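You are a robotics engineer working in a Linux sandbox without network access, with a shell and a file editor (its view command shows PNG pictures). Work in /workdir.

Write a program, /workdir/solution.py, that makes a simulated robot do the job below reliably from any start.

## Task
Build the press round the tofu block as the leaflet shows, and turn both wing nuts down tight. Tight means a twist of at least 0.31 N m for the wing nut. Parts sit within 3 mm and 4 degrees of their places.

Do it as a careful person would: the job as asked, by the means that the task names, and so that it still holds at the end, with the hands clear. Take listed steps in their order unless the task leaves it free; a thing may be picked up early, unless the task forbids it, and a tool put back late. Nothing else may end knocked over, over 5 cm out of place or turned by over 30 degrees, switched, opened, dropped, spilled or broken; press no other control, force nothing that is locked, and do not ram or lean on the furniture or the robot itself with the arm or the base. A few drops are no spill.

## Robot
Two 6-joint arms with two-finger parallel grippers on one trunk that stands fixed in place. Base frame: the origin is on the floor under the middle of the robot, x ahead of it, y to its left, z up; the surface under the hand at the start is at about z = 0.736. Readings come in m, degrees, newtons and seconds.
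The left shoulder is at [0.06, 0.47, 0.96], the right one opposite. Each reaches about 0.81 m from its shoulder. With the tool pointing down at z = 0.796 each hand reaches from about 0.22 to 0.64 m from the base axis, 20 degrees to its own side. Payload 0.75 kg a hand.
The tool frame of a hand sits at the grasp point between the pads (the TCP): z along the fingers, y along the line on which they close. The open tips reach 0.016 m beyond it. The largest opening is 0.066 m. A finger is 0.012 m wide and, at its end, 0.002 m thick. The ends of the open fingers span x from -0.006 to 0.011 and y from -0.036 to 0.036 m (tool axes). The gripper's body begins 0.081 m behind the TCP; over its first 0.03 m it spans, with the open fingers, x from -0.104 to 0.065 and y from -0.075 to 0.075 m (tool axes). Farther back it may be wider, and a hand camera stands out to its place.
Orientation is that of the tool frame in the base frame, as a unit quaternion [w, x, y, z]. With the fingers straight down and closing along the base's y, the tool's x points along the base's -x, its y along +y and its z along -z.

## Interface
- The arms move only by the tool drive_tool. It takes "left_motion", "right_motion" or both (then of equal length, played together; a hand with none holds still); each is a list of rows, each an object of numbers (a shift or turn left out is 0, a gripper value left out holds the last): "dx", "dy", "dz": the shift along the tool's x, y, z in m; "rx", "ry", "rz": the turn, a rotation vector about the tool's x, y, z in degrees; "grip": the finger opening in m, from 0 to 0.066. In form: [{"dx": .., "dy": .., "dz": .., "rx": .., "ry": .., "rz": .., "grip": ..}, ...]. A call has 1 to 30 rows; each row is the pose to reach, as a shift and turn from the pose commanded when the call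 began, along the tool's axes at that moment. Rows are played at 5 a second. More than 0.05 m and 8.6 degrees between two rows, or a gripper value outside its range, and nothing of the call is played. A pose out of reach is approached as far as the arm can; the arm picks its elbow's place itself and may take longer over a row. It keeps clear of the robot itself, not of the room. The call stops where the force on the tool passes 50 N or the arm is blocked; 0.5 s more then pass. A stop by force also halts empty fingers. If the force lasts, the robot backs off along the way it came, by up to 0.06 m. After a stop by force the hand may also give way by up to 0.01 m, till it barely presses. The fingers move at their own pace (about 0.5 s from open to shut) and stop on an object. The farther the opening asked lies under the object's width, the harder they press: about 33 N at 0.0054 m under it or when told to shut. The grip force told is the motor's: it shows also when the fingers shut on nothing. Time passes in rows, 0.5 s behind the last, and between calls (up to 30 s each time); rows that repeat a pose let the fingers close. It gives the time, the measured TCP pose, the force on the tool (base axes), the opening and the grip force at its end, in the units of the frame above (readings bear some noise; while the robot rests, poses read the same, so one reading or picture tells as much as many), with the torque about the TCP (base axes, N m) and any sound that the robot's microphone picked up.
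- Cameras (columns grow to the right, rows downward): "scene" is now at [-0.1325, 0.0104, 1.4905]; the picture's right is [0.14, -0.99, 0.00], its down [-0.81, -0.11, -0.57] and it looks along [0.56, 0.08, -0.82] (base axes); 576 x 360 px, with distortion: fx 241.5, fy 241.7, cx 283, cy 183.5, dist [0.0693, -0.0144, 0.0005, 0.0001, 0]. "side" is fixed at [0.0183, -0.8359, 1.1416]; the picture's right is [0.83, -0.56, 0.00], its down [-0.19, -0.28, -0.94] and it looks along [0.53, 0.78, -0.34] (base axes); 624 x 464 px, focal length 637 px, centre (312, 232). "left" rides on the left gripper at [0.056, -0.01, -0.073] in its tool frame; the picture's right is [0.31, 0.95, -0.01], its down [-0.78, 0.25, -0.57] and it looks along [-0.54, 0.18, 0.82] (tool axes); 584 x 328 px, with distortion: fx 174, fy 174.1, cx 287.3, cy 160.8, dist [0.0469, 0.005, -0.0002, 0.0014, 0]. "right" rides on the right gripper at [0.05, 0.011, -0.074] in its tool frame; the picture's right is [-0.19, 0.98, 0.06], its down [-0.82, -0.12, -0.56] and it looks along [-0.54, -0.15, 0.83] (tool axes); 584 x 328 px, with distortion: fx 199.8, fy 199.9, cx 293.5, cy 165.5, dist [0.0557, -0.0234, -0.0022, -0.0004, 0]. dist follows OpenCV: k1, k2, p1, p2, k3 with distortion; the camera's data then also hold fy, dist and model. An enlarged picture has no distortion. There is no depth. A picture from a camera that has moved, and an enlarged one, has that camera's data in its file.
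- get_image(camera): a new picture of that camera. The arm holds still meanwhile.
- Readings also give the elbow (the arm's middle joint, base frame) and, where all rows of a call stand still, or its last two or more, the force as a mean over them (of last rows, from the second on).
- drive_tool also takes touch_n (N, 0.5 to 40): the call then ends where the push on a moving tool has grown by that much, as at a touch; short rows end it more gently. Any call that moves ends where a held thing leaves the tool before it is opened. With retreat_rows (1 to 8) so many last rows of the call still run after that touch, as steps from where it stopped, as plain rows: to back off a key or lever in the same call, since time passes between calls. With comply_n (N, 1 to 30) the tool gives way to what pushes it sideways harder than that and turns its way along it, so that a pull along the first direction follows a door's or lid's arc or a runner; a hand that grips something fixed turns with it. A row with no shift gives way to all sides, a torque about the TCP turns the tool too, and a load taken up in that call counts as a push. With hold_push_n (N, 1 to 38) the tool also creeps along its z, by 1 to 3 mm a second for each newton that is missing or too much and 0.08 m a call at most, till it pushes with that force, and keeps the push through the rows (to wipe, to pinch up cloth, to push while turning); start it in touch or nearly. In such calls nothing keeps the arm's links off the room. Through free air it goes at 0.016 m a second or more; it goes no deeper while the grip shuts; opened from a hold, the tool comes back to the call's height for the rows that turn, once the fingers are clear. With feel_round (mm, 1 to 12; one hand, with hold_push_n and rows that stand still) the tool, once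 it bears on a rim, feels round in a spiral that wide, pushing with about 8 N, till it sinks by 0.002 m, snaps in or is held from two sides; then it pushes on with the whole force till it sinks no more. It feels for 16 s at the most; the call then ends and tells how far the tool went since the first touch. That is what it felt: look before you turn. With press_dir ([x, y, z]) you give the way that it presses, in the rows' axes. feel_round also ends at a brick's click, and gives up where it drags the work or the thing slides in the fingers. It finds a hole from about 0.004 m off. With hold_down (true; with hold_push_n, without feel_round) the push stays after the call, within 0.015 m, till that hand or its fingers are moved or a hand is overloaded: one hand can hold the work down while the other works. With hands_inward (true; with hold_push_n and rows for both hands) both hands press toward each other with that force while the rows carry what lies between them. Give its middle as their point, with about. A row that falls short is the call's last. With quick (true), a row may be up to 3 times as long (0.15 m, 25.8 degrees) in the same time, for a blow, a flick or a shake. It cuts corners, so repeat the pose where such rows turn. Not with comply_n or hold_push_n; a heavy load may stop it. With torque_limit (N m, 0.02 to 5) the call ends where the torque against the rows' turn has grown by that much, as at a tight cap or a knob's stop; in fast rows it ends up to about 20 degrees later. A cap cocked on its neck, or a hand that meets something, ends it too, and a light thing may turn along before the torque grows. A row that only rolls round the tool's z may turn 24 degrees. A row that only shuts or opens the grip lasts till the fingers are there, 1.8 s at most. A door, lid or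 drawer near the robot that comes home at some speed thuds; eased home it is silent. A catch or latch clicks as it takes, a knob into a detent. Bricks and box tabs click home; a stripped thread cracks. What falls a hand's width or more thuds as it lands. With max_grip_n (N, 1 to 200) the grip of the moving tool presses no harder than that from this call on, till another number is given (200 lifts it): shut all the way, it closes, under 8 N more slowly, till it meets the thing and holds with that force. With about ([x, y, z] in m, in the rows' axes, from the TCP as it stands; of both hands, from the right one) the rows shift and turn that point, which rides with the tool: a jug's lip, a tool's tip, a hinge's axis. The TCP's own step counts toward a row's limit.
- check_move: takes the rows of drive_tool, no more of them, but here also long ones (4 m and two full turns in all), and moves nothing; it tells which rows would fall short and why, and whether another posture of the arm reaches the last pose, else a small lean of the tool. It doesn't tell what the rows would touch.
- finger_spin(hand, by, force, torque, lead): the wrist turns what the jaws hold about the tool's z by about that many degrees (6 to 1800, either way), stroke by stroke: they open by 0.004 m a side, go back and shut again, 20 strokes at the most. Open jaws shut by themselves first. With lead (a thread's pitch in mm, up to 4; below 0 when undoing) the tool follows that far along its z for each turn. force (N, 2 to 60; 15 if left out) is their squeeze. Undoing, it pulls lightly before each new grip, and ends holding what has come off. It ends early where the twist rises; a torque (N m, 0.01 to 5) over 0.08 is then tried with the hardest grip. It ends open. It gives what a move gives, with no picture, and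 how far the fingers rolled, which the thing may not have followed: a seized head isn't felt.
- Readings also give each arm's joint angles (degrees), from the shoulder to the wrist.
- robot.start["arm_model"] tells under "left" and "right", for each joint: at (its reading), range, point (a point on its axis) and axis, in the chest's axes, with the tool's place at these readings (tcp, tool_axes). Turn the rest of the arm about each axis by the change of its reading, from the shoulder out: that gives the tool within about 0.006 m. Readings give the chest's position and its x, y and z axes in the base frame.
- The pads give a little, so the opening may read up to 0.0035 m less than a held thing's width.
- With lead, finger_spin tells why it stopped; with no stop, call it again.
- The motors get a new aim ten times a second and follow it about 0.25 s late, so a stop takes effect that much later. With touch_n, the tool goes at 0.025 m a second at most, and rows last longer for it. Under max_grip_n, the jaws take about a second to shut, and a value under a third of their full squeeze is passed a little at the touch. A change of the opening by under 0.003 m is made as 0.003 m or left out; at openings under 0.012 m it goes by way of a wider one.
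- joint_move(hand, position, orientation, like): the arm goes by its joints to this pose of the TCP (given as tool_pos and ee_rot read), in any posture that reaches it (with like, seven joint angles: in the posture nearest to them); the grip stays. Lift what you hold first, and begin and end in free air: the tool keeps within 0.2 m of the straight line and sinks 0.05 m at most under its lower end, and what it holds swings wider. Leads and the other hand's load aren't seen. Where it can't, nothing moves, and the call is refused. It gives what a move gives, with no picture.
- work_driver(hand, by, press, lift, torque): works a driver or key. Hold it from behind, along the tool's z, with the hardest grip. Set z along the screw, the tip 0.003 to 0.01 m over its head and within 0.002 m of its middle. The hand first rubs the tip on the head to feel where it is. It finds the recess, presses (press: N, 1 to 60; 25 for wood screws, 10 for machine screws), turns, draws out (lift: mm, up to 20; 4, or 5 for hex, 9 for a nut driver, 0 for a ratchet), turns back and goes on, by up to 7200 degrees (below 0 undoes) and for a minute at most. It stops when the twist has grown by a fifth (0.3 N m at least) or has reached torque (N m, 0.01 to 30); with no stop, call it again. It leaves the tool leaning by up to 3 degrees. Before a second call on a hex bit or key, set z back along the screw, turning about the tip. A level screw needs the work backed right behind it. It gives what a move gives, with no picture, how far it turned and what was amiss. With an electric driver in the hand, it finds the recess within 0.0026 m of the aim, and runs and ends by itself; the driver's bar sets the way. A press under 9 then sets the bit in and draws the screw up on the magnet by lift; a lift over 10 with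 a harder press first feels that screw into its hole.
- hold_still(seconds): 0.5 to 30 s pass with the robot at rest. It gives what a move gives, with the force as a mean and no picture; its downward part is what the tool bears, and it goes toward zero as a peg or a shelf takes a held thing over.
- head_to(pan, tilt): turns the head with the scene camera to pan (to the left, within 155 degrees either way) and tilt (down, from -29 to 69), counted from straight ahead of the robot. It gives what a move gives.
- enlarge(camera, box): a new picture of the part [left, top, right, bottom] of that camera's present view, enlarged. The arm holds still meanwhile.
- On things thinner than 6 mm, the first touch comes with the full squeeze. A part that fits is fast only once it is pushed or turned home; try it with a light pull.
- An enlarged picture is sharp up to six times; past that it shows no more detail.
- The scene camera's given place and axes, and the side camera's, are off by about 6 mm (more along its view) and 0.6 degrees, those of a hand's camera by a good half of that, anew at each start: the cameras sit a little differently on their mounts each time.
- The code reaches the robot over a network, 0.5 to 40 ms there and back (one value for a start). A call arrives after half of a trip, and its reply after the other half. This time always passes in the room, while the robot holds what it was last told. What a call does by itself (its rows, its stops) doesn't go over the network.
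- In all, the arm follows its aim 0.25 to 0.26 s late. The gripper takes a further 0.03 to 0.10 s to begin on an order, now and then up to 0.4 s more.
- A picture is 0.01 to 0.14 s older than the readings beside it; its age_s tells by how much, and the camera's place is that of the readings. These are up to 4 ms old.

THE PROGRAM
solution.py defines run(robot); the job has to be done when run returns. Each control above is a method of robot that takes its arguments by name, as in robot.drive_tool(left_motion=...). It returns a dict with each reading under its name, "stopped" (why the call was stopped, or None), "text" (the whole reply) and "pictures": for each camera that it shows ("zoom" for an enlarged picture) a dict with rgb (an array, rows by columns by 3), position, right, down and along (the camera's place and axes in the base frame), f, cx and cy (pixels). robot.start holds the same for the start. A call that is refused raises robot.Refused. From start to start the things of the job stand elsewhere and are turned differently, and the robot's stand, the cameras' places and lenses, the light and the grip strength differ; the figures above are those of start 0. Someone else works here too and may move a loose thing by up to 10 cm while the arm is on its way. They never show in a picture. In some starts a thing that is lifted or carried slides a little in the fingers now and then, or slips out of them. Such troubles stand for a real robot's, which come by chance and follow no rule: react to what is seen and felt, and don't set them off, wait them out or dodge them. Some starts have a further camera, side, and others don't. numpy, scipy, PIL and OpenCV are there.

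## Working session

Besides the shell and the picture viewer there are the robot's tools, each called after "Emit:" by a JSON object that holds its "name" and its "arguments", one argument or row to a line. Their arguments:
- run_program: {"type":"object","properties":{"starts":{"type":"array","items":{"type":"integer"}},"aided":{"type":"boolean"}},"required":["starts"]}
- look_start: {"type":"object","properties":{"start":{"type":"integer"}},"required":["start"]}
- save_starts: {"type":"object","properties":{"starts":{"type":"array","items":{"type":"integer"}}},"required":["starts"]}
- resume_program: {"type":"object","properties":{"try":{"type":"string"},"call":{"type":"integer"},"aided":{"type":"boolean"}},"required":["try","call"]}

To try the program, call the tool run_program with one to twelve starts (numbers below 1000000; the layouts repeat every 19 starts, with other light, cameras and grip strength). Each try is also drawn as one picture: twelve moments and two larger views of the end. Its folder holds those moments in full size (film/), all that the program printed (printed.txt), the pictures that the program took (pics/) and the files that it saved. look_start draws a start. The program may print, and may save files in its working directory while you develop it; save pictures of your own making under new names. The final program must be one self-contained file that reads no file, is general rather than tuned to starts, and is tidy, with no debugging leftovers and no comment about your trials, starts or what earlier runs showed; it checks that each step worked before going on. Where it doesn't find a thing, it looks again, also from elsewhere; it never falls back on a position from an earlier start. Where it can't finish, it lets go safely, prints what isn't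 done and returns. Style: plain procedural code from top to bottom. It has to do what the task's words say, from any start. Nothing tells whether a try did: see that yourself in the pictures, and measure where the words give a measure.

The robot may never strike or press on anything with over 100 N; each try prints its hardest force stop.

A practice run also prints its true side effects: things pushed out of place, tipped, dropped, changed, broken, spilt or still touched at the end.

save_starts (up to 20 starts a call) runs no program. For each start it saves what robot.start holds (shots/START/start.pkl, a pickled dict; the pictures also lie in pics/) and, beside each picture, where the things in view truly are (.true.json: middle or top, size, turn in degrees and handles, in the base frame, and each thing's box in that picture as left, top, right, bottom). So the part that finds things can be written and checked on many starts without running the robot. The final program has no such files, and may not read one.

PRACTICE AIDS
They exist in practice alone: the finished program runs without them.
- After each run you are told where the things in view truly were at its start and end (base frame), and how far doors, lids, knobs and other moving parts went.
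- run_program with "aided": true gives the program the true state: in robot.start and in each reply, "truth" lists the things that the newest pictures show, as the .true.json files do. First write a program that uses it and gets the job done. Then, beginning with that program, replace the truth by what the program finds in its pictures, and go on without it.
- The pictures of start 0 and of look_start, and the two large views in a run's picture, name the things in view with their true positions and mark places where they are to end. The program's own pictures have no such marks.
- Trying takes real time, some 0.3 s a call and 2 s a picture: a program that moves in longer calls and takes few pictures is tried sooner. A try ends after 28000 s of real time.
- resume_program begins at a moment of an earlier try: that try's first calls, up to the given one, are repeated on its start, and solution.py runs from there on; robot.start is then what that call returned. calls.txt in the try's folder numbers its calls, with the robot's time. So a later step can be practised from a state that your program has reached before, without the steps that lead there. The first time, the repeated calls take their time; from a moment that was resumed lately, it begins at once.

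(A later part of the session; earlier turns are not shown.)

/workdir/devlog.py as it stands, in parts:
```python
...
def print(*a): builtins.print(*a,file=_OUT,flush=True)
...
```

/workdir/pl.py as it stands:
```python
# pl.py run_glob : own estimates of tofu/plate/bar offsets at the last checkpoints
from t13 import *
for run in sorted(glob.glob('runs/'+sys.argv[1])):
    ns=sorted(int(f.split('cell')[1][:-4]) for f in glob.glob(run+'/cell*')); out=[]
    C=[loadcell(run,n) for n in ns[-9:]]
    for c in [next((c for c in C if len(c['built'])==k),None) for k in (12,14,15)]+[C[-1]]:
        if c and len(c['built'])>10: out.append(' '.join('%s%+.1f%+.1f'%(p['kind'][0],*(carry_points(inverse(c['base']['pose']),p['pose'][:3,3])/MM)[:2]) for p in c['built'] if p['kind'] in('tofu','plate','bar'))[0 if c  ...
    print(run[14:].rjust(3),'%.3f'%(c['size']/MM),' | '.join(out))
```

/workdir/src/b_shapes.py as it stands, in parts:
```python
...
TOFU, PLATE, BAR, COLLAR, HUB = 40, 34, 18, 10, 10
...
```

Emit:
{"name": "run_program", "arguments": {
  "starts": [6,59,1,58,60,61,76,77,78,81,83,84],
  "aided": true
}}

```text
start 6: the program ran to its end; ended at 2025 s after 1417 calls; force stops 0; side effects: none; picture: runs/032_start6/film.png
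truly, at the start (base frame, m): press base middle [0.492, -0.068, 0.813], turned -80.0 degrees; tofu block middle [0.644, -0.077, 0.768], turned 92.0 degrees; narrow side board middle [0.442, 0.191, 0.754], turned -94.0 degrees; narrow side board middle [0.483, 0.218, 0.754], turned -99.0 degrees; wide end board middle [0.514, -0.218, 0.764], turned 3.0 degrees; wide end board middle [0.474, -0.263, 0.764], turned -23.0 degrees; wide side board middle [0.57, 0.241, 0.764], turned -98.0 degrees; wide side board middle [0.63, 0.201, 0.764], turned -87.0 degrees; narrow end board middle [0.511, -0.34, 0.754], turned -13.0 degrees; narrow end board middle [0.5, -0.404, 0.754], turned -3.0 degrees; pressing plate middle [0.638, -0.274, 0.761], turned -71.0 degrees; cross bar middle [0.699, 0.21, 0.753], turned -80.0 degrees; press collar middle [0.499, 0.366, 0.749], turned -82.0 degrees; press collar middle [0.57, 0.376, 0.749], turned -82.0 degrees; wing nut middle [0.647, -0.468, 0.754], turned -97.0 degrees; wing nut middle [0.575, -0.435, 0.754], turned -98.0 degrees
truly, at the end (base frame, m): press base middle [0.34, -0.024, 0.813], turned -95.0 degrees; tofu block middle [0.341, -0.023, 0.79], turned 86.0 degrees; narrow side board middle [0.374, -0.027, 0.776], turned -95.0 degrees; narrow side board middle [0.305, -0.021, 0.776], turned -95.0 degrees; wide end board middle [0.345, 0.042, 0.786], turned -4.0 degrees; wide end board middle [0.334, -0.09, 0.786], turned -5.0 degrees; wide side board middle [0.304, -0.021, 0.806], turned -95.0 degrees; wide side board middle [0.374, -0.026, 0.806], turned -95.0 degrees; narrow end board middle [0.345, 0.043, 0.816], turned -4.0 degrees; narrow end board middle [0.334, -0.091, 0.816], turned -5.0 degrees; pressing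 plate middle [0.339, -0.024, 0.827], turned -95.0 degrees; cross bar middle [0.34, -0.025, 0.853], turned -95.0 degrees; press collar middle [0.348, 0.079, 0.867], turned -163.0 degrees; press collar middle [0.332, -0.126, 0.867], turned -49.0 degrees; wing nut middle [0.348, 0.078, 0.882], turned -42.0 degrees; wing nut middle [0.332, -0.126, 0.882], turned 139.0 degrees
   TRUE yaw -95.0 t 1.4 ns 0.4 ns 0.6 we 1.0 we 0.6 ws 1.3 ws 1.3 ne 1.0 ne 0.6 p 1.0 b 1.1 c 1.3 c 1.1 n 1.1 n 1.1
built 15 real 2678 Not done: the tofu is 8 mm off its place.

start 59: the program ran to its end; ended at 2051 s after 1413 calls; force stops 0; side effects: none; picture: runs/032_start59/film.png
truly, at the start (base frame, m): press base middle [0.456, -0.023, 0.799], turned -90.0 degrees; tofu block middle [0.61, -0.089, 0.756], turned 83.0 degrees; narrow side board middle [0.397, 0.241, 0.743], turned -80.0 degrees; narrow side board middle [0.499, 0.255, 0.743], turned -100.0 degrees; wide end board middle [0.379, -0.238, 0.752], turned -19.0 degrees; wide end board middle [0.491, -0.262, 0.752], turned 12.0 degrees; wide side board middle [0.57, 0.228, 0.752], turned -77.0 degrees; wide side board middle [0.633, 0.193, 0.752], turned -93.0 degrees; narrow end board middle [0.497, -0.348, 0.743], turned -9.0 degrees; narrow end board middle [0.37, -0.39, 0.743], turned 21.0 degrees; pressing plate middle [0.618, -0.271, 0.749], turned -92.0 degrees; cross bar middle [0.667, 0.14, 0.742], turned -96.0 degrees; press collar middle [0.486, 0.398, 0.738], turned -73.0 degrees; press collar middle [0.675, 0.36, 0.738], turned -86.0 degrees; wing nut middle [0.47, -0.447, 0.743], turned -65.0 degrees; wing nut middle [0.753, -0.348, 0.743], turned -31.0 degrees
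truly, at the end (base frame, m): press base middle [0.354, -0.026, 0.799], turned -89.0 degrees; tofu block middle [0.355, -0.026, 0.777], turned 91.0 degrees; narrow side board middle [0.321, -0.027, 0.764], turned 91.0 degrees; narrow side board middle [0.388, -0.026, 0.764], turned 91.0 degrees; wide end board middle [0.356, -0.091, 0.773], turned -178.0 degrees; wide end board middle [0.353, 0.038, 0.773], turned -179.0 degrees; wide side board middle [0.321, -0.028, 0.793], turned -89.0 degrees; wide side board middle [0.388, -0.026, 0.793], turned -88.0 degrees; narrow end board middle [0.353, 0.037, 0.802], turned 2.0 degrees; narrow end board middle [0.356, -0.091, 0.802], turned 1.0 degrees; pressing plate middle [0.355, -0.026, 0.813], turned -88.0 degrees; cross bar middle [0.353, -0.025, 0.838], turned -89.0 degrees; press collar middle [0.352, 0.073, 0.851], turned -11.0 degrees; press collar middle [0.354, -0.125, 0.851], turned -134.0 degrees; wing nut middle [0.355, -0.125, 0.866], turned -178.0 degrees; wing nut middle [0.352, 0.073, 0.866], turned 179.0 degrees
   TRUE yaw -89.0 t 1.0 ns 0.5 ns 0.9 we 1.1 we 0.5 ws 1.6 ws 0.8 ne 1.5 ne 1.1 p 1.1 b 1.4 c 0.6 c 1.8 n 0.7 n 0.3
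built 15 real 2754 Trouble: the narrow side has been moved. The press is built and both nuts are tight.

start 1: the program ran to its end; ended at 2578 s after 1769 calls; force stops 0; side effects: none; picture: runs/032_start1/film.png
truly, at the start (base frame, m): press base middle [0.482, -0.063, 0.823], turned -101.0 degrees; tofu block middle [0.67, -0.082, 0.774], turned 102.0 degrees; narrow side board middle [0.451, 0.187, 0.759], turned -87.0 degrees; narrow side board middle [0.527, 0.252, 0.759], turned -100.0 degrees; wide end board middle [0.526, -0.24, 0.77], turned 2.0 degrees; wide end board middle [0.466, -0.296, 0.77], turned -13.0 degrees; wide side board middle [0.583, 0.189, 0.77], turned -97.0 degrees; wide side board middle [0.638, 0.149, 0.77], turned -90.0 degrees; narrow end board middle [0.516, -0.34, 0.759], turned 10.0 degrees; narrow end board middle [0.614, -0.387, 0.759], turned -6.0 degrees; pressing plate middle [0.646, -0.292, 0.766], turned -105.0 degrees; cross bar middle [0.721, 0.155, 0.758], turned -95.0 degrees; press collar middle [0.642, 0.281, 0.753], turned -95.0 degrees; press collar middle [0.728, 0.327, 0.753], turned -49.0 degrees; wing nut middle [0.702, -0.362, 0.759], turned -64.0 degrees; wing nut middle [0.614, -0.439, 0.759], turned -96.0 degrees
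truly, at the end (base frame, m): press base middle [0.346, -0.029, 0.823], turned -93.0 degrees; tofu block middle [0.346, -0.03, 0.797], turned 88.0 degrees; narrow side board middle [0.384, -0.032, 0.783], turned -92.0 degrees; narrow side board middle [0.309, -0.028, 0.783], turned -92.0 degrees; wide end board middle [0.343, -0.102, 0.793], turned 178.0 degrees; wide end board middle [0.349, 0.042, 0.793], turned -2.0 degrees; wide side board middle [0.308, -0.028, 0.815], turned -92.0 degrees; wide side board middle [0.384, -0.032, 0.815], turned -92.0 degrees; narrow end board middle [0.343, -0.102, 0.826], turned 178.0 degrees; narrow end board middle [0.349, 0.043, 0.826], turned -2.0 degrees; pressing plate middle [0.348, -0.03, 0.836], turned -92.0 degrees; cross bar middle [0.347, -0.029, 0.864], turned -92.0 degrees; press collar middle [0.352, 0.083, 0.879], turned -18.0 degrees; press collar middle [0.341, -0.139, 0.879], turned -123.0 degrees; wing nut middle [0.351, 0.082, 0.895], turned 34.0 degrees; wing nut middle [0.341, -0.14, 0.895], turned 70.0 degrees
   TRUE yaw -93.0 t 1.5 ns 1.2 ns 1.1 we 1.1 we 1.5 ws 1.1 ws 1.1 ne 1.1 ne 0.8 p !(0.9 2.0 -2.3 1) b 2.2 c 1.7 c !(-1.1 0.8 -2.4 -0) n !(0.1 -0.8 -2.2 -0) n !(-0.1 0.8 -2.2 -0)
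built 15 real 3442 Trouble: stopped in row 6 (right hand): the held thing left the tool;  Trouble: the narrow end is not where it was. The press is built and both nuts are tight.

start 58: the program ran to its end; ended at 2161 s after 1514 calls; force stops 0; side effects: none; picture: runs/032_start58/film.png
truly, at the start (base frame, m): press base middle [0.482, -0.063, 0.823], turned -101.0 degrees; tofu block middle [0.67, -0.082, 0.774], turned 102.0 degrees; narrow side board middle [0.451, 0.187, 0.759], turned -87.0 degrees; narrow side board middle [0.527, 0.252, 0.759], turned -100.0 degrees; wide end board middle [0.526, -0.24, 0.77], turned 2.0 degrees; wide end board middle [0.466, -0.296, 0.77], turned -13.0 degrees; wide side board middle [0.583, 0.189, 0.77], turned -97.0 degrees; wide side board middle [0.638, 0.149, 0.77], turned -90.0 degrees; narrow end board middle [0.516, -0.34, 0.759], turned 10.0 degrees; narrow end board middle [0.614, -0.387, 0.759], turned -6.0 degrees; pressing plate middle [0.646, -0.292, 0.766], turned -105.0 degrees; cross bar middle [0.721, 0.155, 0.758], turned -95.0 degrees; press collar middle [0.642, 0.281, 0.753], turned -95.0 degrees; press collar middle [0.728, 0.327, 0.753], turned -49.0 degrees; wing nut middle [0.702, -0.362, 0.759], turned -64.0 degrees; wing nut middle [0.614, -0.439, 0.759], turned -96.0 degrees
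truly, at the end (base frame, m): press base middle [0.348, -0.032, 0.823], turned -90.0 degrees; tofu block middle [0.348, -0.031, 0.798], turned 89.0 degrees; narrow side board middle [0.386, -0.031, 0.783], turned -90.0 degrees; narrow side board middle [0.311, -0.032, 0.783], turned -90.0 degrees; wide end board middle [0.348, -0.104, 0.793], turned 180.0 degrees; wide end board middle [0.349, 0.041, 0.793], turned 180.0 degrees; wide side board middle [0.386, -0.031, 0.815], turned -90.0 degrees; wide side board middle [0.31, -0.031, 0.815], turned -90.0 degrees; narrow end board middle [0.348, -0.104, 0.826], turned 180.0 degrees; narrow end board middle [0.349, 0.042, 0.826], turned 0.0 degrees; pressing plate middle [0.35, -0.029, 0.838], turned -90.0 degrees; cross bar middle [0.348, -0.03, 0.866], turned -91.0 degrees; press collar middle [0.348, 0.081, 0.881], turned -5.0 degrees; press collar middle [0.347, -0.142, 0.881], turned -129.0 degrees; wing nut middle [0.349, 0.08, 0.897], turned 0.0 degrees; wing nut middle [0.347, -0.143, 0.897], turned 93.0 degrees
   TRUE yaw -90.0 t 1.0 ns 1.2 ns 0.4 we 0.4 we 1.3 ws 1.1 ws 1.1 ne 0.3 ne 2.1 p !(-3.0 2.0 -0.1 0) b 2.0 c 2.0 c 1.4 n 1.4 n 1.0
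built 15 real 2826 Not done: the plate is 3 mm off its place.

start 60: the program ran to its end; ended at 2355 s after 1628 calls; force stops 0; side effects: none; picture: runs/032_start60/film.png
truly, at the start (base frame, m): press base middle [0.497, 0.027, 0.818], turned -94.0 degrees; tofu block middle [0.661, 0.044, 0.772], turned -98.0 degrees; narrow side board middle [0.38, 0.29, 0.758], turned -133.0 degrees; narrow side board middle [0.496, 0.261, 0.758], turned -65.0 degrees; wide end board middle [0.472, -0.18, 0.768], turned 16.0 degrees; wide end board middle [0.542, -0.22, 0.768], turned 3.0 degrees; wide side board middle [0.551, 0.288, 0.768], turned -78.0 degrees; wide side board middle [0.598, 0.251, 0.768], turned -86.0 degrees; narrow end board middle [0.521, -0.27, 0.758], turned 18.0 degrees; narrow end board middle [0.445, -0.324, 0.758], turned -7.0 degrees; pressing plate middle [0.708, -0.195, 0.765], turned -100.0 degrees; cross bar middle [0.687, 0.328, 0.757], turned -98.0 degrees; press collar middle [0.531, 0.491, 0.753], turned -78.0 degrees; press collar middle [0.447, 0.453, 0.753], turned -108.0 degrees; wing nut middle [0.562, -0.353, 0.758], turned -30.0 degrees; wing nut middle [0.69, -0.345, 0.758], turned -39.0 degrees
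truly, at the end (base frame, m): press base middle [0.351, -0.03, 0.818], turned -94.0 degrees; tofu block middle [0.353, -0.031, 0.795], turned -94.0 degrees; narrow side board middle [0.316, -0.029, 0.78], turned -94.0 degrees; narrow side board middle [0.387, -0.034, 0.78], turned -94.0 degrees; wide end board middle [0.347, -0.1, 0.791], turned 176.0 degrees; wide end board middle [0.356, 0.038, 0.791], turned -4.0 degrees; wide side board middle [0.316, -0.028, 0.811], turned 86.0 degrees; wide side board middle [0.388, -0.033, 0.811], turned -94.0 degrees; narrow end board middle [0.356, 0.038, 0.821], turned -4.0 degrees; narrow end board middle [0.347, -0.099, 0.821], turned -4.0 degrees; pressing plate middle [0.353, -0.03, 0.833], turned -94.0 degrees; cross bar middle [0.351, -0.03, 0.859], turned -93.0 degrees; press collar middle [0.344, -0.135, 0.874], turned 65.0 degrees; press collar middle [0.358, 0.075, 0.874], turned -32.0 degrees; wing nut middle [0.343, -0.136, 0.889], turned 162.0 degrees; wing nut middle [0.359, 0.075, 0.889], turned -14.0 degrees
   TRUE yaw -94.0 t !(0.9 2.1 -0.7 0) ns 1.7 ns 1.7 we 1.6 we 1.0 ws 1.0 ws 1.2 ne 1.0 ne 1.1 p 2.2 b 0.8 c 0.8 c 1.5 n 0.9 n 1.0
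built 15 real 3009 Trouble: the dish has shifted. Trouble: the narrow end is not where it was. Trouble: the narrow end sits badly in the fingers. The press is built and both nuts are tight.

start 61: the program ran to its end; ended at 2212 s after 1583 calls; force stops 0; side effects: none; picture: runs/032_start61/film.png
truly, at the start (base frame, m): press base middle [0.491, -0.061, 0.813], turned -93.0 degrees; tofu block middle [0.642, -0.031, 0.765], turned 88.0 degrees; narrow side board middle [0.466, 0.24, 0.751], turned -112.0 degrees; narrow side board middle [0.513, 0.21, 0.751], turned -95.0 degrees; wide end board middle [0.564, -0.236, 0.761], turned 4.0 degrees; wide end board middle [0.568, -0.28, 0.761], turned 6.0 degrees; wide side board middle [0.568, 0.262, 0.761], turned -84.0 degrees; wide side board middle [0.631, 0.193, 0.761], turned -78.0 degrees; narrow end board middle [0.552, -0.323, 0.751], turned -2.0 degrees; narrow end board middle [0.489, -0.383, 0.751], turned -48.0 degrees; pressing plate middle [0.737, -0.262, 0.758], turned -89.0 degrees; cross bar middle [0.687, 0.246, 0.75], turned -89.0 degrees; press collar middle [0.643, 0.395, 0.745], turned -65.0 degrees; press collar middle [0.485, 0.42, 0.745], turned -80.0 degrees; wing nut middle [0.57, -0.411, 0.751], turned -38.0 degrees; wing nut middle [0.671, -0.285, 0.751], turned -39.0 degrees
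truly, at the end (base frame, m): press base middle [0.353, -0.002, 0.813], turned -99.0 degrees; tofu block middle [0.352, -0.001, 0.789], turned 81.0 degrees; narrow side board middle [0.316, 0.005, 0.774], turned 81.0 degrees; narrow side board middle [0.389, -0.007, 0.774], turned -99.0 degrees; wide end board middle [0.342, -0.072, 0.784], turned 171.0 degrees; wide end board middle [0.364, 0.068, 0.784], turned -9.0 degrees; wide side board middle [0.316, 0.004, 0.805], turned -99.0 degrees; wide side board middle [0.39, -0.007, 0.805], turned -99.0 degrees; narrow end board middle [0.342, -0.072, 0.816], turned -9.0 degrees; narrow end board middle [0.364, 0.068, 0.816], turned -9.0 degrees; pressing plate middle [0.353, -0.002, 0.828], turned -99.0 degrees; cross bar middle [0.353, -0.002, 0.855], turned -99.0 degrees; press collar middle [0.337, -0.11, 0.87], turned -160.0 degrees; press collar middle [0.368, 0.106, 0.87], turned -92.0 degrees; wing nut middle [0.337, -0.109, 0.885], turned -43.0 degrees; wing nut middle [0.369, 0.106, 0.885], turned -132.0 degrees
   TRUE yaw -99.0 t 1.5 ns 1.6 ns 0.8 we 0.3 we 0.3 ws 0.6 ws 1.0 ne 0.5 ne 0.5 p 0.3 b 0.5 c 1.3 c 2.2 n 1.1 n 1.2
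built 15 real 2958 Trouble: the narrow end is not where it was. The press is built and both nuts are tight.

start 76: the program ran to its end; ended at 2257 s after 1565 calls; force stops 0; side effects: none; picture: runs/032_start76/film.png
truly, at the start (base frame, m): press base middle [0.459, -0.061, 0.808], turned -88.0 degrees; tofu block middle [0.627, -0.06, 0.761], turned 99.0 degrees; narrow side board middle [0.411, 0.181, 0.747], turned -97.0 degrees; narrow side board middle [0.48, 0.214, 0.747], turned -110.0 degrees; wide end board middle [0.433, -0.247, 0.757], turned 7.0 degrees; wide end board middle [0.39, -0.29, 0.757], turned -25.0 degrees; wide side board middle [0.57, 0.168, 0.757], turned -94.0 degrees; wide side board middle [0.616, 0.169, 0.757], turned -90.0 degrees; narrow end board middle [0.426, -0.342, 0.747], turned 5.0 degrees; narrow end board middle [0.474, -0.399, 0.747], turned -6.0 degrees; pressing plate middle [0.624, -0.236, 0.754], turned -63.0 degrees; cross bar middle [0.69, 0.232, 0.746], turned -107.0 degrees; press collar middle [0.517, 0.362, 0.742], turned -59.0 degrees; press collar middle [0.544, 0.313, 0.742], turned -84.0 degrees; wing nut middle [0.487, -0.465, 0.747], turned -88.0 degrees; wing nut middle [0.627, -0.422, 0.747], turned -55.0 degrees
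truly, at the end (base frame, m): press base middle [0.344, -0.024, 0.808], turned -94.0 degrees; tofu block middle [0.343, -0.022, 0.784], turned 86.0 degrees; narrow side board middle [0.309, -0.021, 0.769], turned 86.0 degrees; narrow side board middle [0.381, -0.026, 0.769], turned 86.0 degrees; wide end board middle [0.34, -0.093, 0.78], turned 176.0 degrees; wide end board middle [0.35, 0.045, 0.78], turned -4.0 degrees; wide side board middle [0.309, -0.022, 0.8], turned -94.0 degrees; wide side board middle [0.381, -0.026, 0.8], turned -94.0 degrees; narrow end board middle [0.341, -0.093, 0.811], turned 176.0 degrees; narrow end board middle [0.35, 0.046, 0.811], turned -4.0 degrees; pressing plate middle [0.343, -0.022, 0.822], turned -94.0 degrees; cross bar middle [0.343, -0.022, 0.849], turned -94.0 degrees; press collar middle [0.337, -0.129, 0.863], turned 24.0 degrees; press collar middle [0.351, 0.083, 0.863], turned -29.0 degrees; wing nut middle [0.337, -0.13, 0.879], turned -116.0 degrees; wing nut middle [0.352, 0.082, 0.879], turned -6.0 degrees
   TRUE yaw -94.0 t 2.2 ns 0.9 ns 1.5 we 0.9 we 1.2 ws 1.3 ws 1.3 ne 1.8 ne 1.6 p 2.2 b 2.2 c 1.1 c 1.2 n 0.4 n 0.6
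built 15 real 2879 Trouble: stopped in row 7 (left hand): the held thing left the tool; t Trouble: the fingers did not get round the bar. The press is built and both nuts are tight.

start 77: the program ran to its end; ended at 2230 s after 1545 calls; force stops 0; side effects: none; picture: runs/032_start77/film.png
truly, at the start (base frame, m): press base middle [0.482, -0.063, 0.823], turned -101.0 degrees; tofu block middle [0.67, -0.082, 0.774], turned 102.0 degrees; narrow side board middle [0.451, 0.187, 0.759], turned -87.0 degrees; narrow side board middle [0.527, 0.252, 0.759], turned -100.0 degrees; wide end board middle [0.526, -0.24, 0.77], turned 2.0 degrees; wide end board middle [0.466, -0.296, 0.77], turned -13.0 degrees; wide side board middle [0.583, 0.189, 0.77], turned -97.0 degrees; wide side board middle [0.638, 0.149, 0.77], turned -90.0 degrees; narrow end board middle [0.516, -0.34, 0.759], turned 10.0 degrees; narrow end board middle [0.614, -0.387, 0.759], turned -6.0 degrees; pressing plate middle [0.646, -0.292, 0.766], turned -105.0 degrees; cross bar middle [0.721, 0.155, 0.758], turned -95.0 degrees; press collar middle [0.642, 0.281, 0.753], turned -95.0 degrees; press collar middle [0.728, 0.327, 0.753], turned -49.0 degrees; wing nut middle [0.702, -0.362, 0.759], turned -64.0 degrees; wing nut middle [0.614, -0.439, 0.759], turned -96.0 degrees
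truly, at the end (base frame, m): press base middle [0.336, -0.025, 0.823], turned -94.0 degrees; tofu block middle [0.337, -0.025, 0.798], turned 86.0 degrees; narrow side board middle [0.374, -0.028, 0.783], turned -94.0 degrees; narrow side board middle [0.298, -0.023, 0.783], turned -94.0 degrees; wide end board middle [0.331, -0.097, 0.793], turned 176.0 degrees; wide end board middle [0.341, 0.047, 0.793], turned 176.0 degrees; wide side board middle [0.374, -0.027, 0.815], turned -94.0 degrees; wide side board middle [0.298, -0.022, 0.815], turned -94.0 degrees; narrow end board middle [0.331, -0.097, 0.826], turned -4.0 degrees; narrow end board middle [0.341, 0.048, 0.826], turned -4.0 degrees; pressing plate middle [0.338, -0.026, 0.838], turned -94.0 degrees; cross bar middle [0.336, -0.026, 0.866], turned -94.0 degrees; press collar middle [0.343, 0.085, 0.881], turned -131.0 degrees; press collar middle [0.328, -0.137, 0.881], turned -64.0 degrees; wing nut middle [0.343, 0.086, 0.897], turned -77.0 degrees; wing nut middle [0.328, -0.136, 0.897], turned -1.0 degrees
   TRUE yaw -94.0 t 1.0 ns 0.7 ns 0.9 we 0.4 we 0.4 ws 0.8 ws 0.6 ne 0.4 ne 0.6 p 2.3 b 1.0 c 1.7 c 1.1 n 1.0 n 0.7
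built 15 real 2971 Trouble: the narrow side has been moved. Not done: the plate is 3 mm off its place.

start 78: the program ran to its end; ended at 2284 s after 1579 calls; force stops 0; side effects: none; picture: runs/032_start78/film.png
truly, at the start (base frame, m): press base middle [0.456, -0.023, 0.799], turned -90.0 degrees; tofu block middle [0.61, -0.089, 0.756], turned 83.0 degrees; narrow side board middle [0.397, 0.241, 0.743], turned -80.0 degrees; narrow side board middle [0.499, 0.255, 0.743], turned -100.0 degrees; wide end board middle [0.379, -0.238, 0.752], turned -19.0 degrees; wide end board middle [0.491, -0.262, 0.752], turned 12.0 degrees; wide side board middle [0.57, 0.228, 0.752], turned -77.0 degrees; wide side board middle [0.633, 0.193, 0.752], turned -93.0 degrees; narrow end board middle [0.497, -0.348, 0.743], turned -9.0 degrees; narrow end board middle [0.37, -0.39, 0.743], turned 21.0 degrees; pressing plate middle [0.618, -0.271, 0.749], turned -92.0 degrees; cross bar middle [0.667, 0.14, 0.742], turned -96.0 degrees; press collar middle [0.486, 0.398, 0.738], turned -73.0 degrees; press collar middle [0.675, 0.36, 0.738], turned -86.0 degrees; wing nut middle [0.47, -0.447, 0.743], turned -65.0 degrees; wing nut middle [0.753, -0.348, 0.743], turned -31.0 degrees
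truly, at the end (base frame, m): press base middle [0.346, -0.02, 0.799], turned -94.0 degrees; tofu block middle [0.347, -0.019, 0.777], turned 86.0 degrees; narrow side board middle [0.38, -0.022, 0.764], turned -94.0 degrees; narrow side board middle [0.313, -0.017, 0.764], turned -94.0 degrees; wide end board middle [0.352, 0.045, 0.773], turned -5.0 degrees; wide end board middle [0.342, -0.084, 0.773], turned 175.0 degrees; wide side board middle [0.313, -0.017, 0.793], turned -94.0 degrees; wide side board middle [0.38, -0.022, 0.793], turned -94.0 degrees; narrow end board middle [0.352, 0.045, 0.802], turned -4.0 degrees; narrow end board middle [0.342, -0.084, 0.802], turned -5.0 degrees; pressing plate middle [0.348, -0.018, 0.813], turned -94.0 degrees; cross bar middle [0.347, -0.019, 0.838], turned -94.0 degrees; press collar middle [0.353, 0.079, 0.851], turned -33.0 degrees; press collar middle [0.339, -0.118, 0.851], turned 136.0 degrees; wing nut middle [0.339, -0.118, 0.866], turned -115.0 degrees; wing nut middle [0.354, 0.079, 0.866], turned 63.0 degrees
   TRUE yaw -94.0 t 1.4 ns 0.8 ns 0.8 we 1.6 we 0.6 ws 1.0 ws 0.7 ne 1.7 ne 0.7 p !(-2.1 1.9 -0.6 0) b 1.4 c 0.6 c 1.1 n 1.0 n 1.1
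built 15 real 2912 Trouble: the wide end does not go into its place. The press is built and both nuts are tight.

start 81: the program ran to its end; ended at 2301 s after 1589 calls; force stops 0; side effects: none; picture: runs/032_start81/film.png
truly, at the start (base frame, m): press base middle [0.457, -0.027, 0.807], turned -102.0 degrees; tofu block middle [0.629, -0.054, 0.761], turned 79.0 degrees; narrow side board middle [0.449, 0.251, 0.748], turned -90.0 degrees; narrow side board middle [0.5, 0.235, 0.748], turned -97.0 degrees; wide end board middle [0.418, -0.238, 0.758], turned 8.0 degrees; wide end board middle [0.562, -0.21, 0.758], turned 35.0 degrees; wide side board middle [0.564, 0.235, 0.758], turned -93.0 degrees; wide side board middle [0.617, 0.264, 0.758], turned -96.0 degrees; narrow end board middle [0.62, -0.274, 0.748], turned 52.0 degrees; narrow end board middle [0.435, -0.309, 0.748], turned -41.0 degrees; pressing plate middle [0.719, -0.206, 0.755], turned -66.0 degrees; cross bar middle [0.676, 0.197, 0.747], turned -92.0 degrees; press collar middle [0.629, 0.376, 0.742], turned -103.0 degrees; press collar middle [0.526, 0.378, 0.742], turned -56.0 degrees; wing nut middle [0.55, -0.43, 0.748], turned -32.0 degrees; wing nut middle [0.763, -0.367, 0.748], turned -60.0 degrees
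truly, at the end (base frame, m): press base middle [0.349, -0.016, 0.807], turned -94.0 degrees; tofu block middle [0.35, -0.017, 0.784], turned 86.0 degrees; narrow side board middle [0.314, -0.014, 0.77], turned 86.0 degrees; narrow side board middle [0.384, -0.019, 0.77], turned 86.0 degrees; wide end board middle [0.354, 0.051, 0.78], turned 176.0 degrees; wide end board middle [0.344, -0.084, 0.78], turned 176.0 degrees; wide side board middle [0.314, -0.014, 0.8], turned -94.0 degrees; wide side board middle [0.384, -0.019, 0.8], turned -94.0 degrees; narrow end board middle [0.344, -0.084, 0.81], turned 176.0 degrees; narrow end board middle [0.354, 0.051, 0.81], turned -4.0 degrees; pressing plate middle [0.35, -0.016, 0.821], turned -94.0 degrees; cross bar middle [0.349, -0.015, 0.848], turned -94.0 degrees; press collar middle [0.341, -0.119, 0.862], turned -65.0 degrees; press collar middle [0.356, 0.088, 0.862], turned -78.0 degrees; wing nut middle [0.341, -0.12, 0.877], turned 134.0 degrees; wing nut middle [0.357, 0.088, 0.877], turned 176.0 degrees
   TRUE yaw -94.0 t 1.6 ns 0.9 ns 0.9 we 1.0 we 0.9 ws 0.8 ws 0.8 ne 0.5 ne 0.7 p 1.0 b 1.0 c 1.4 c 0.6 n 0.9 n 0.9
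built 15 real 3055 Trouble: stopped in row 5 (left hand): the held thing left the tool; t Trouble: the nut is not seen in the fingers. The press is built and both nuts are tight.

start 83: the program ran to its end; ended at 2354 s after 1643 calls; force stops 0; side effects: none; picture: runs/032_start83/film.png
truly, at the start (base frame, m): press base middle [0.473, -0.073, 0.821], turned -100.0 degrees; tofu block middle [0.612, -0.112, 0.774], turned 95.0 degrees; narrow side board middle [0.437, 0.186, 0.76], turned -99.0 degrees; narrow side board middle [0.495, 0.2, 0.76], turned -97.0 degrees; wide end board middle [0.421, -0.241, 0.77], turned 6.0 degrees; wide end board middle [0.402, -0.306, 0.77], turned 1.0 degrees; wide side board middle [0.592, 0.159, 0.77], turned -87.0 degrees; wide side board middle [0.641, 0.218, 0.77], turned -103.0 degrees; narrow end board middle [0.526, -0.349, 0.76], turned -6.0 degrees; narrow end board middle [0.473, -0.385, 0.76], turned -18.0 degrees; pressing plate middle [0.634, -0.302, 0.767], turned -76.0 degrees; cross bar middle [0.701, 0.199, 0.759], turned -99.0 degrees; press collar middle [0.472, 0.353, 0.755], turned -101.0 degrees; press collar middle [0.57, 0.356, 0.755], turned -139.0 degrees; wing nut middle [0.587, -0.478, 0.76], turned -12.0 degrees; wing nut middle [0.644, -0.466, 0.76], turned -103.0 degrees
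truly, at the end (base frame, m): press base middle [0.352, -0.029, 0.821], turned -92.0 degrees; tofu block middle [0.354, -0.029, 0.797], turned 88.0 degrees; narrow side board middle [0.316, -0.028, 0.782], turned 87.0 degrees; narrow side board middle [0.388, -0.031, 0.782], turned -93.0 degrees; wide end board middle [0.355, 0.04, 0.793], turned 177.0 degrees; wide end board middle [0.349, -0.098, 0.793], turned -3.0 degrees; wide side board middle [0.388, -0.031, 0.814], turned -93.0 degrees; wide side board middle [0.316, -0.027, 0.814], turned -93.0 degrees; narrow end board middle [0.355, 0.041, 0.824], turned -3.0 degrees; narrow end board middle [0.349, -0.098, 0.824], turned -3.0 degrees; pressing plate middle [0.352, -0.027, 0.835], turned 87.0 degrees; cross bar middle [0.351, -0.028, 0.862], turned -92.0 degrees; press collar middle [0.356, 0.078, 0.876], turned -14.0 degrees; press collar middle [0.347, -0.135, 0.876], turned 68.0 degrees; wing nut middle [0.347, -0.135, 0.892], turned -87.0 degrees; wing nut middle [0.356, 0.077, 0.892], turned 179.0 degrees
   TRUE yaw -92.0 t 2.0 ns 0.3 ns 0.8 we 0.8 we 0.8 ws 0.9 ws 0.9 ne 1.1 ne 1.0 p 2.1 b 1.4 c 0.5 c 1.5 n 1.7 n 1.1
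built 15 real 3195 Not done: the tofu is 3 mm off its place.

start 84: the program ran to its end; ended at 2108 s after 1523 calls; force stops 0; side effects: none; picture: runs/032_start84/film.png
truly, at the start (base frame, m): press base middle [0.545, -0.009, 0.8], turned -105.0 degrees; tofu block middle [0.671, -0.09, 0.755], turned -92.0 degrees; narrow side board middle [0.426, 0.132, 0.741], turned -86.0 degrees; narrow side board middle [0.527, 0.234, 0.741], turned -97.0 degrees; wide end board middle [0.505, -0.188, 0.751], turned 21.0 degrees; wide end board middle [0.496, -0.27, 0.751], turned 41.0 degrees; wide side board middle [0.581, 0.231, 0.751], turned -101.0 degrees; wide side board middle [0.636, 0.224, 0.751], turned -90.0 degrees; narrow end board middle [0.509, -0.355, 0.741], turned -15.0 degrees; narrow end board middle [0.551, -0.439, 0.741], turned -6.0 degrees; pressing plate middle [0.676, -0.277, 0.748], turned -48.0 degrees; cross bar middle [0.702, 0.211, 0.74], turned -84.0 degrees; press collar middle [0.571, 0.357, 0.736], turned -44.0 degrees; press collar middle [0.524, 0.392, 0.736], turned -72.0 degrees; wing nut middle [0.727, -0.431, 0.741], turned -76.0 degrees; wing nut middle [0.655, -0.441, 0.741], turned -82.0 degrees
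truly, at the end (base frame, m): press base middle [0.35, -0.025, 0.8], turned -92.0 degrees; tofu block middle [0.35, -0.024, 0.777], turned -92.0 degrees; narrow side board middle [0.314, -0.023, 0.763], turned 88.0 degrees; narrow side board middle [0.384, -0.026, 0.763], turned 88.0 degrees; wide end board middle [0.352, 0.043, 0.773], turned -2.0 degrees; wide end board middle [0.347, -0.092, 0.773], turned 178.0 degrees; wide side board middle [0.314, -0.023, 0.793], turned -92.0 degrees; wide side board middle [0.384, -0.026, 0.793], turned -92.0 degrees; narrow end board middle [0.347, -0.092, 0.803], turned -2.0 degrees; narrow end board middle [0.351, 0.043, 0.803], turned -2.0 degrees; pressing plate middle [0.35, -0.024, 0.814], turned 88.0 degrees; cross bar middle [0.349, -0.024, 0.84], turned -92.0 degrees; press collar middle [0.354, 0.079, 0.854], turned -109.0 degrees; press collar middle [0.347, -0.128, 0.854], turned -60.0 degrees; wing nut middle [0.353, 0.079, 0.869], turned -39.0 degrees; wing nut middle [0.346, -0.128, 0.869], turned -28.0 degrees
   TRUE yaw -92.0 t 1.0 ns 1.6 ns 0.6 we 1.2 we 0.7 ws 1.3 ws 1.0 ne 0.7 ne 1.7 p 1.0 b 1.4 c 1.3 c 0.6 n 1.3 n 0.5
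built 15 real 2856 The press is built and both nuts are tight.
```

```bash
cd /workdir
cat > pd.py <<'E'
# pd.py run : plate offset (own measure) per stroke
import sys,glob,re
for d in sorted(glob.glob('runs/'+sys.argv[1])):
    out=[]; 
    for l in open(d+'/out.txt'):
        w=l.split()
        if l.startswith('  STROKE'):
            a,b=[float(x.strip('*')) for x in w[2:4]]; m=(a+b)/2; tag=('%.1f/%+.1f'%(m,a-b) if m<1.5 else '')+('a' if '*' not in w[3] else 'b' if '*' not in w[2] else '')
        elif 'PUSHED' in l: tag='P'+w[1][0]+w[2]
        elif l.startswith('  PLATE'): out.append('%s(%.1f,%.1f)'%(tag,float(w[4]),float(w[5])))
    print(d[14:],*out)
E
python pd.py '032*'; PYTHONPATH=$PYTHONPATH:/workdir python pl.py '032*'; PYTHONPATH=$PYTHONPATH:/workdir python cr.py 032 1 58 59 6 60 61 76 77 78 81 83 84
```

```text
1 a(-0.2,-0.3) (-0.2,-0.8) b(-0.3,-0.7) b(-0.3,-0.6) a(-0.2,-0.5) b(-0.2,-0.6) (-0.1,-0.6) (-0.2,-0.6) (-0.2,-0.8) (-0.2,-1.3) (-0.2,-1.4) b(-0.2,-1.4) a(-0.2,-1.5) b(-0.2,-1.4) a(-0.2,-1.4) 1.3/-0.2(-0.2,-1.6) 0.5/-0.2(0.7,-1.1) -0.3/-0.1a(0.5,-1.3) -0.6/-0.9b(1.6,-1.0) -0.8/+0.0a(-0.2,-1.1) -1.1/-0.9b(-0.2,-0.9) -1.4/+0.3a(-0.3,-0.8) Pl3(-0.1,-0.8) Pr1(-0.2,-0.8) Pl0(-0.2,-0.8) Pr1(-0.2,-0.8)
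58 a(-0.3,-0.6) (-0.3,-0.7) b(-0.3,-0.6) b(-0.2,-0.6) (-0.1,-0.6) (-0.2,-0.6) (-0.2,-1.1) (-0.3,-1.2) (-0.3,-1.7) (-0.3,-1.5) (-0.4,-1.9) (-0.3,-1.4) 1.1/+0.1(-0.3,-1.6) 0.4/-0.0(1.1,-1.7) -0.2/-0.1a(2.4,-2.5) Pr0(2.5,-2.5) 0.0/-0.3b(2.5,-2.0) Pl-0(2.4,-2.3) Pl0(2.5,-2.0) Pr-1(2.5,-2.1)
59 a(-0.4,-1.0) (-0.2,-1.2) b(-0.1,-1.4) (-0.2,-1.8) b(-0.5,-1.7) (-0.3,-1.9) (-0.4,-2.3) (-0.3,-2.4) (-0.3,-2.3) 0.9/-0.2(-0.3,-2.3) 0.3/-0.3(-0.4,-1.9) -0.3/-0.3b(0.1,-1.6) -0.5/+0.8a(0.6,-1.4) -0.9/-0.1(0.6,-1.7) Pr-1(0.3,-1.8) Pl0(0.3,-1.8) Pr-0(0.3,-1.8) Pl-0(0.3,-1.9)
6 (-0.3,0.3) b(-0.3,1.6) (-0.3,1.4) (-0.2,1.4) (-0.2,0.5) (-0.1,0.7) (-0.0,1.1) (0.0,0.9) (0.1,0.4) (0.1,0.5) (0.0,1.3) 1.4/-0.2(-0.1,1.0) 0.7/-0.4b(0.0,0.7) 0.7/+0.8a(0.1,0.7) 0.5/-0.4(0.2,1.0) Pl0(0.2,0.4) Pr1(0.2,-0.4) Pr1(0.1,-0.2) Pl0(0.1,-0.2)
60 (-0.6,-1.9) b(-0.6,-1.8) (-0.4,-1.8) (-0.5,-1.9) b(-0.6,-2.0) (-0.5,-2.1) (-0.6,-2.0) (-0.6,-2.2) (-0.5,-2.3) (-0.6,-2.1) (-0.6,-2.3) (-0.7,-2.4) (-0.7,-2.7) 1.4/+0.2(-0.7,-2.7) 0.8/+0.1(-0.5,-2.6) 0.2/+0.1(-0.0,-2.0) -0.4/-0.0(0.1,-2.3) Pr-0(-0.0,-2.4) Pl-0(0.1,-2.7) Pr-0(0.0,-2.5) Pl0(0.0,-2.7)
61 a(0.4,0.4) (0.6,0.6) b(0.3,0.5) (0.3,0.6) (0.3,0.4) (0.3,0.2) (0.3,-0.1) (0.4,-0.4) (0.3,-0.6) (0.3,-0.7) 1.0/-0.2(0.3,-1.0) 0.4/-0.1(0.1,-0.6) -0.2/-0.2(-0.1,-0.5) Pl13(-0.1,-0.6) -0.2/-0.5b(-0.1,-0.9) Pl0(-0.1,-0.9) Pr4(-0.2,-0.5) Pl8(-0.1,-1.0) Pl-0(-0.2,-0.8) Pr-0(-0.2,-0.9)
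76 b(-0.1,0.3) b(-0.2,-0.6) (-0.2,-0.8) (-0.2,-1.0) (-0.1,-0.7) (-0.1,-0.6) (-0.3,-0.6) (-0.2,-0.8) (-0.0,0.5) 1.2/-0.0(-0.0,0.8) 0.5/-0.0(0.7,1.2) -0.1/-0.1a(1.7,0.9) Pr-0(1.7,0.6) 0.1/-0.6b(1.8,0.7) Pl-0(1.7,0.6) Pr-0(1.7,0.6) Pl-0(1.6,0.6)
77 a(1.7,-1.3) a(1.6,-1.1) b(1.6,-1.2) b(1.6,-1.2) (1.6,-1.5) (1.7,-1.8) (1.7,-1.2) (1.9,-2.4) (2.0,-2.6) (1.9,-2.5) (1.9,-2.7) (2.0,-2.6) 1.5/-0.1(2.0,-2.8) 0.8/-0.2(1.5,-2.8) 0.2/-0.2(0.3,-2.7) -0.6/-0.5b(-0.6,-3.1) Pl-0(-0.8,-3.5) -0.1/+0.3a(-0.7,-3.3) Pr0(-0.7,-3.2) Pr0(-0.7,-3.2) Pl-0(-0.7,-3.2)
78 a(0.6,-0.8) b(0.6,-1.0) b(0.6,-0.9) (0.6,-1.0) b(0.7,-1.0) (0.7,-1.2) (0.7,-1.0) (0.8,-1.4) (0.9,-1.6) (0.8,-1.8) 0.8/-0.1(0.8,-1.9) 0.2/-0.3(0.9,-1.6) -0.3/-0.3(1.7,-1.7) Pr-1(1.6,-1.8) Pl0(1.7,-1.7) Pr-1(1.5,-1.8) Pl-0(1.8,-1.7)
81 (-0.7,-1.0) (-0.4,-0.9) (-0.4,-1.0) b(-0.4,-1.0) a(-0.5,-1.0) b(-0.2,-0.9) (-0.4,-1.2) (-0.3,-1.4) (-0.4,-1.3) (-0.4,-1.4) (-0.6,-1.4) 1.2/-0.1(-0.6,-1.7) 0.6/-0.2(-0.3,-1.3) -0.0/-0.1(0.4,-0.8) -0.7/+0.0a(0.4,-1.3) -0.3/-0.3b(0.3,-1.1) Pl-0(0.3,-1.2) Pr0(0.3,-1.3) Pl-0(0.2,-1.3) Pr0(0.3,-1.2)
83 a(-0.7,-1.7) b(-0.8,-1.5) (-0.9,-1.5) b(-0.8,-1.6) a(-0.8,-1.7) b(-0.9,-1.7) (-0.9,-1.3) (-1.1,-0.9) (-1.1,-1.3) (-1.0,-1.4) (-1.0,-1.4) b(-0.9,-1.4) a(-0.9,-1.4) (-1.1,-1.7) b(-1.0,-1.3) 1.5/+0.7a(-1.0,-1.6) 1.2/-0.2b(-1.0,-1.6) 0.9/+0.7a(-1.2,-1.7) 0.6/-0.3b(-0.3,-1.4) 0.3/+0.8a(1.9,-1.0) -0.1/-0.2a(2.2,-1.1) Pr-0(2.3,-1.0) 0.2/-0.5b(2.3,-1.0) Pl-0(2.2,-1.0) Pl0(2.3,-1.0) Pr-1(2.2,-1.0)
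84 (0.6,0.2) b(0.6,0.5) (0.4,0.4) b(0.4,0.6) a(0.5,0.2) b(0.4,0.6) (0.3,-0.1) (0.3,0.2) b(0.2,-0.6) a(0.2,-0.7) (0.3,-0.3) (0.3,-0.4) 1.1/-0.3(0.2,-0.6) 0.3/-0.2(0.3,-1.0) Pl20(0.3,-1.0) Pr13(0.2,-1.1) Pr8(0.2,-1.1) Pr1(0.2,-1.0) Pl5(0.3,-1.0)
  1 1.080 p-0.5-0.3 b+1.5+0.8 | p+0.3-0.5 b+1.4+0.9 | p-0.6-0.2 b+1.2+0.3 | t+1.4+1.8 p-0.2-0.8 b+0.6+0.5
 58 1.078 p-0.5+0.2 b-1.1+1.6 | p+0.0-0.0 b-1.2+1.2 | p-0.6-0.5 b-0.9+0.7 | t+0.8-1.7 p+2.5-2.1 b+1.8-0.0
 59 0.962 p-0.4-0.1 b+0.4+0.3 | p+0.3+0.6 b+0.3-0.1 | p-0.6-0.5 b+0.1+0.2 | t+0.9-1.2 p+0.3-1.9 b+1.2+0.7
  6 0.997 p-0.7+0.5 b-0.3+0.2 | p+0.1+1.0 b-0.8+0.1 | p-0.5+0.9 b-0.2+0.4 | t+1.3-8.3 p+0.0+0.1 b-0.8-1.1
 60 1.028 p-0.5-1.5 b+1.6+0.6 | p-0.5-1.5 b-0.7+0.8 | p-0.9-1.3 b-0.6+0.6 | t+2.0+1.4 p+0.1-2.6 b+0.3+0.4
 61 1.055 p-0.1+0.1 b+0.2+0.6 | p+1.2+0.5 b+0.6+1.4 | p+0.3+0.7 b+0.3+1.1 | t-1.2+2.6 p-0.2-0.9 b-0.4-0.2
 76 1.031 p-0.4+0.3 b+0.5+0.7 | p+0.1+0.7 b+1.5+0.1 | p-0.2-0.1 b+1.6-0.2 | t+0.2-1.1 p+1.6+0.6 b+1.6+1.1
 77 1.083 p+0.4-1.9 b+0.3+0.7 | p+1.8-0.8 b+1.5+0.5 | p+1.5-1.0 b+1.7+0.1 | t+1.5-0.6 p-0.6-3.2 b-1.2+0.0
 78 0.963 p-0.0-0.4 b-0.5-0.7 | p+0.6+0.8 b-0.1-0.8 | p+0.3+0.0 b-0.0-0.9 | t+1.7-1.2 p+1.8-1.7 b+1.0-0.4
 81 1.012 p-0.2+0.2 b+1.6+1.2 | p+0.5-0.3 b+1.3+0.7 | p-0.9-0.4 b+0.5+0.6 | t+0.4+1.0 p+0.2-1.3 b+1.0+0.5
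 83 1.037 p-0.7-1.4 b-0.0+0.5 | p-0.2-1.4 b-0.8+0.6 | p-1.0-1.2 b-0.8+0.8 | t-1.4-3.1 p+2.3-1.0 b+1.7+1.3
 84 0.999 p+0.0+0.7 b+0.6+0.7 | p+0.7+1.5 b+0.6+0.8 | p+0.2+0.5 b+0.8+0.6 | t+0.8-2.3 p+0.3-1.0 b+0.3+0.2
```

View /tmp/m.png

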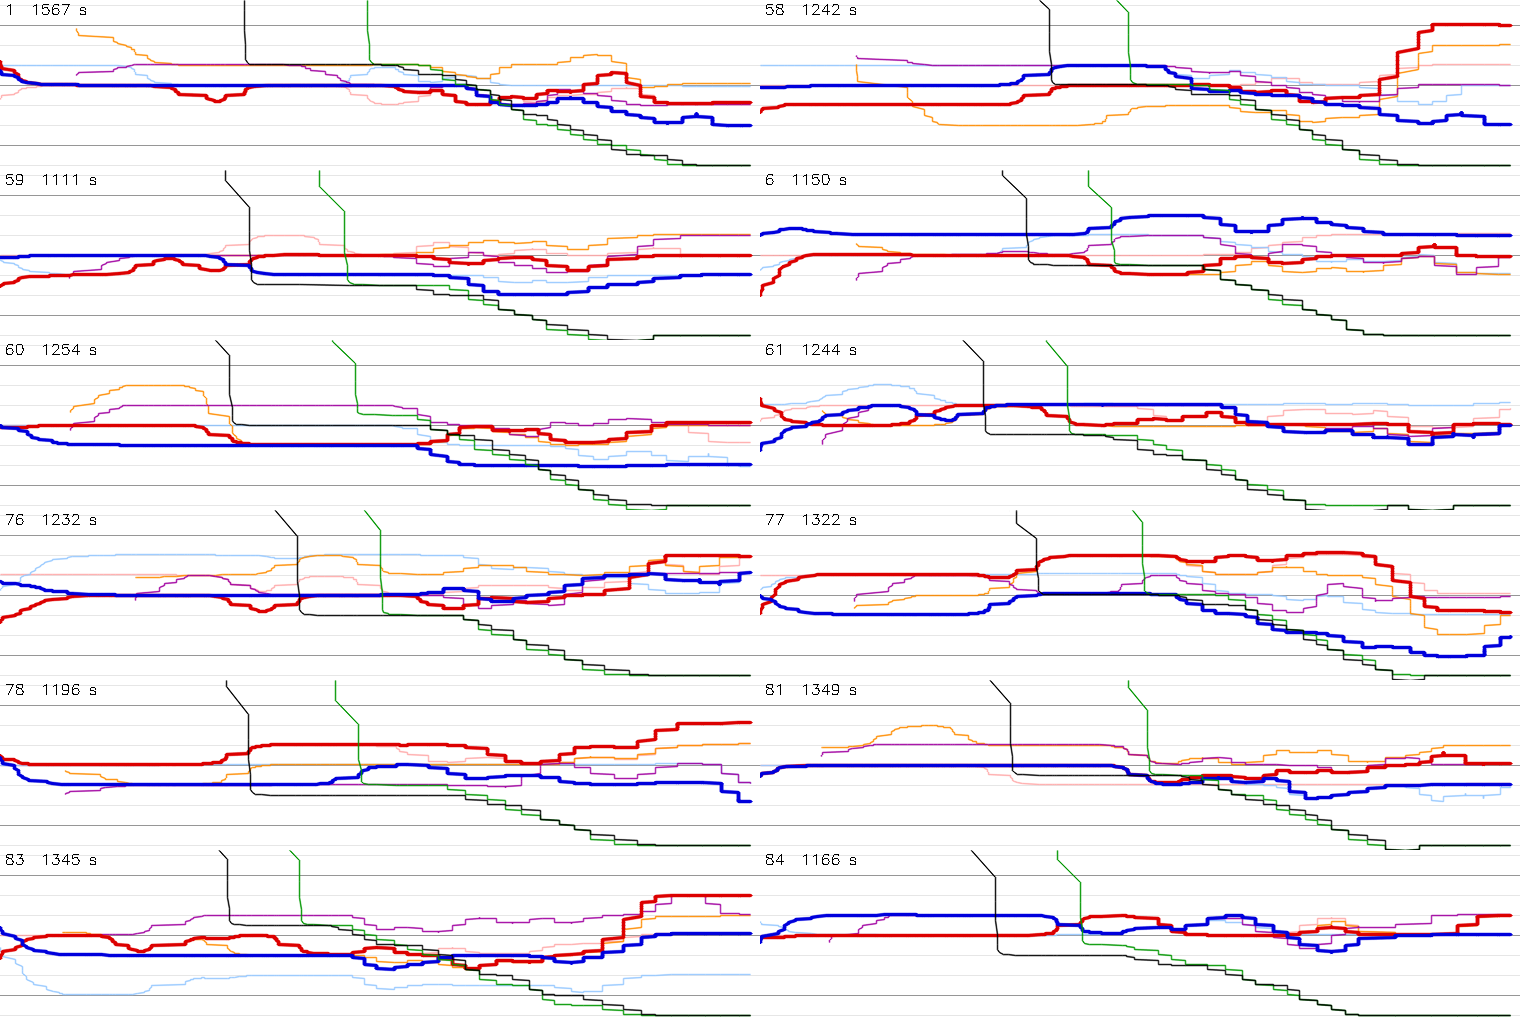

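```bash
cd /workdir && cat > /tmp/q.py <<'E'
import glob,numpy as np
for d in sorted(glob.glob('runs/031*')):
    R={}; last=None
    for l in open(d+'/out.txt'):
        if l.startswith('M '):
            w=l.split(); i=w.index('plate'); j=w.index('bar'); k=w.index('tofu'); v=np.array([w[4],w[k+1],w[i+1],w[j+1]],float)
            if last is not None and 'slow' in w[1]: R.setdefault(w[1],[]).append(v-last)
            last=v
    print(d[14:])
    for k,v in R.items(): print('   ',k,*['(%.1f|%.2f %.2f %.2f)'%tuple(x) for x in v])
E
python /tmp/q.py | head -40
```

```text
76
    slow0_roll0 (-0.2|0.17 0.17 0.17) (0.7|0.12 0.17 0.13)
    slow1_roll0 (-0.2|0.01 0.00 0.04)
79
82
83
    slow0_roll0 (-0.1|0.06 0.03 0.06)
    slow1_roll0 (-0.1|0.04 0.06 0.05)
84
    slow0_roll0 (0.0|0.13 0.10 0.12) (0.1|-0.10 -0.12 -0.11)
    slow1_roll0 (0.1|-0.02 -0.08 -0.08) (0.0|-0.01 0.06 0.06)
```

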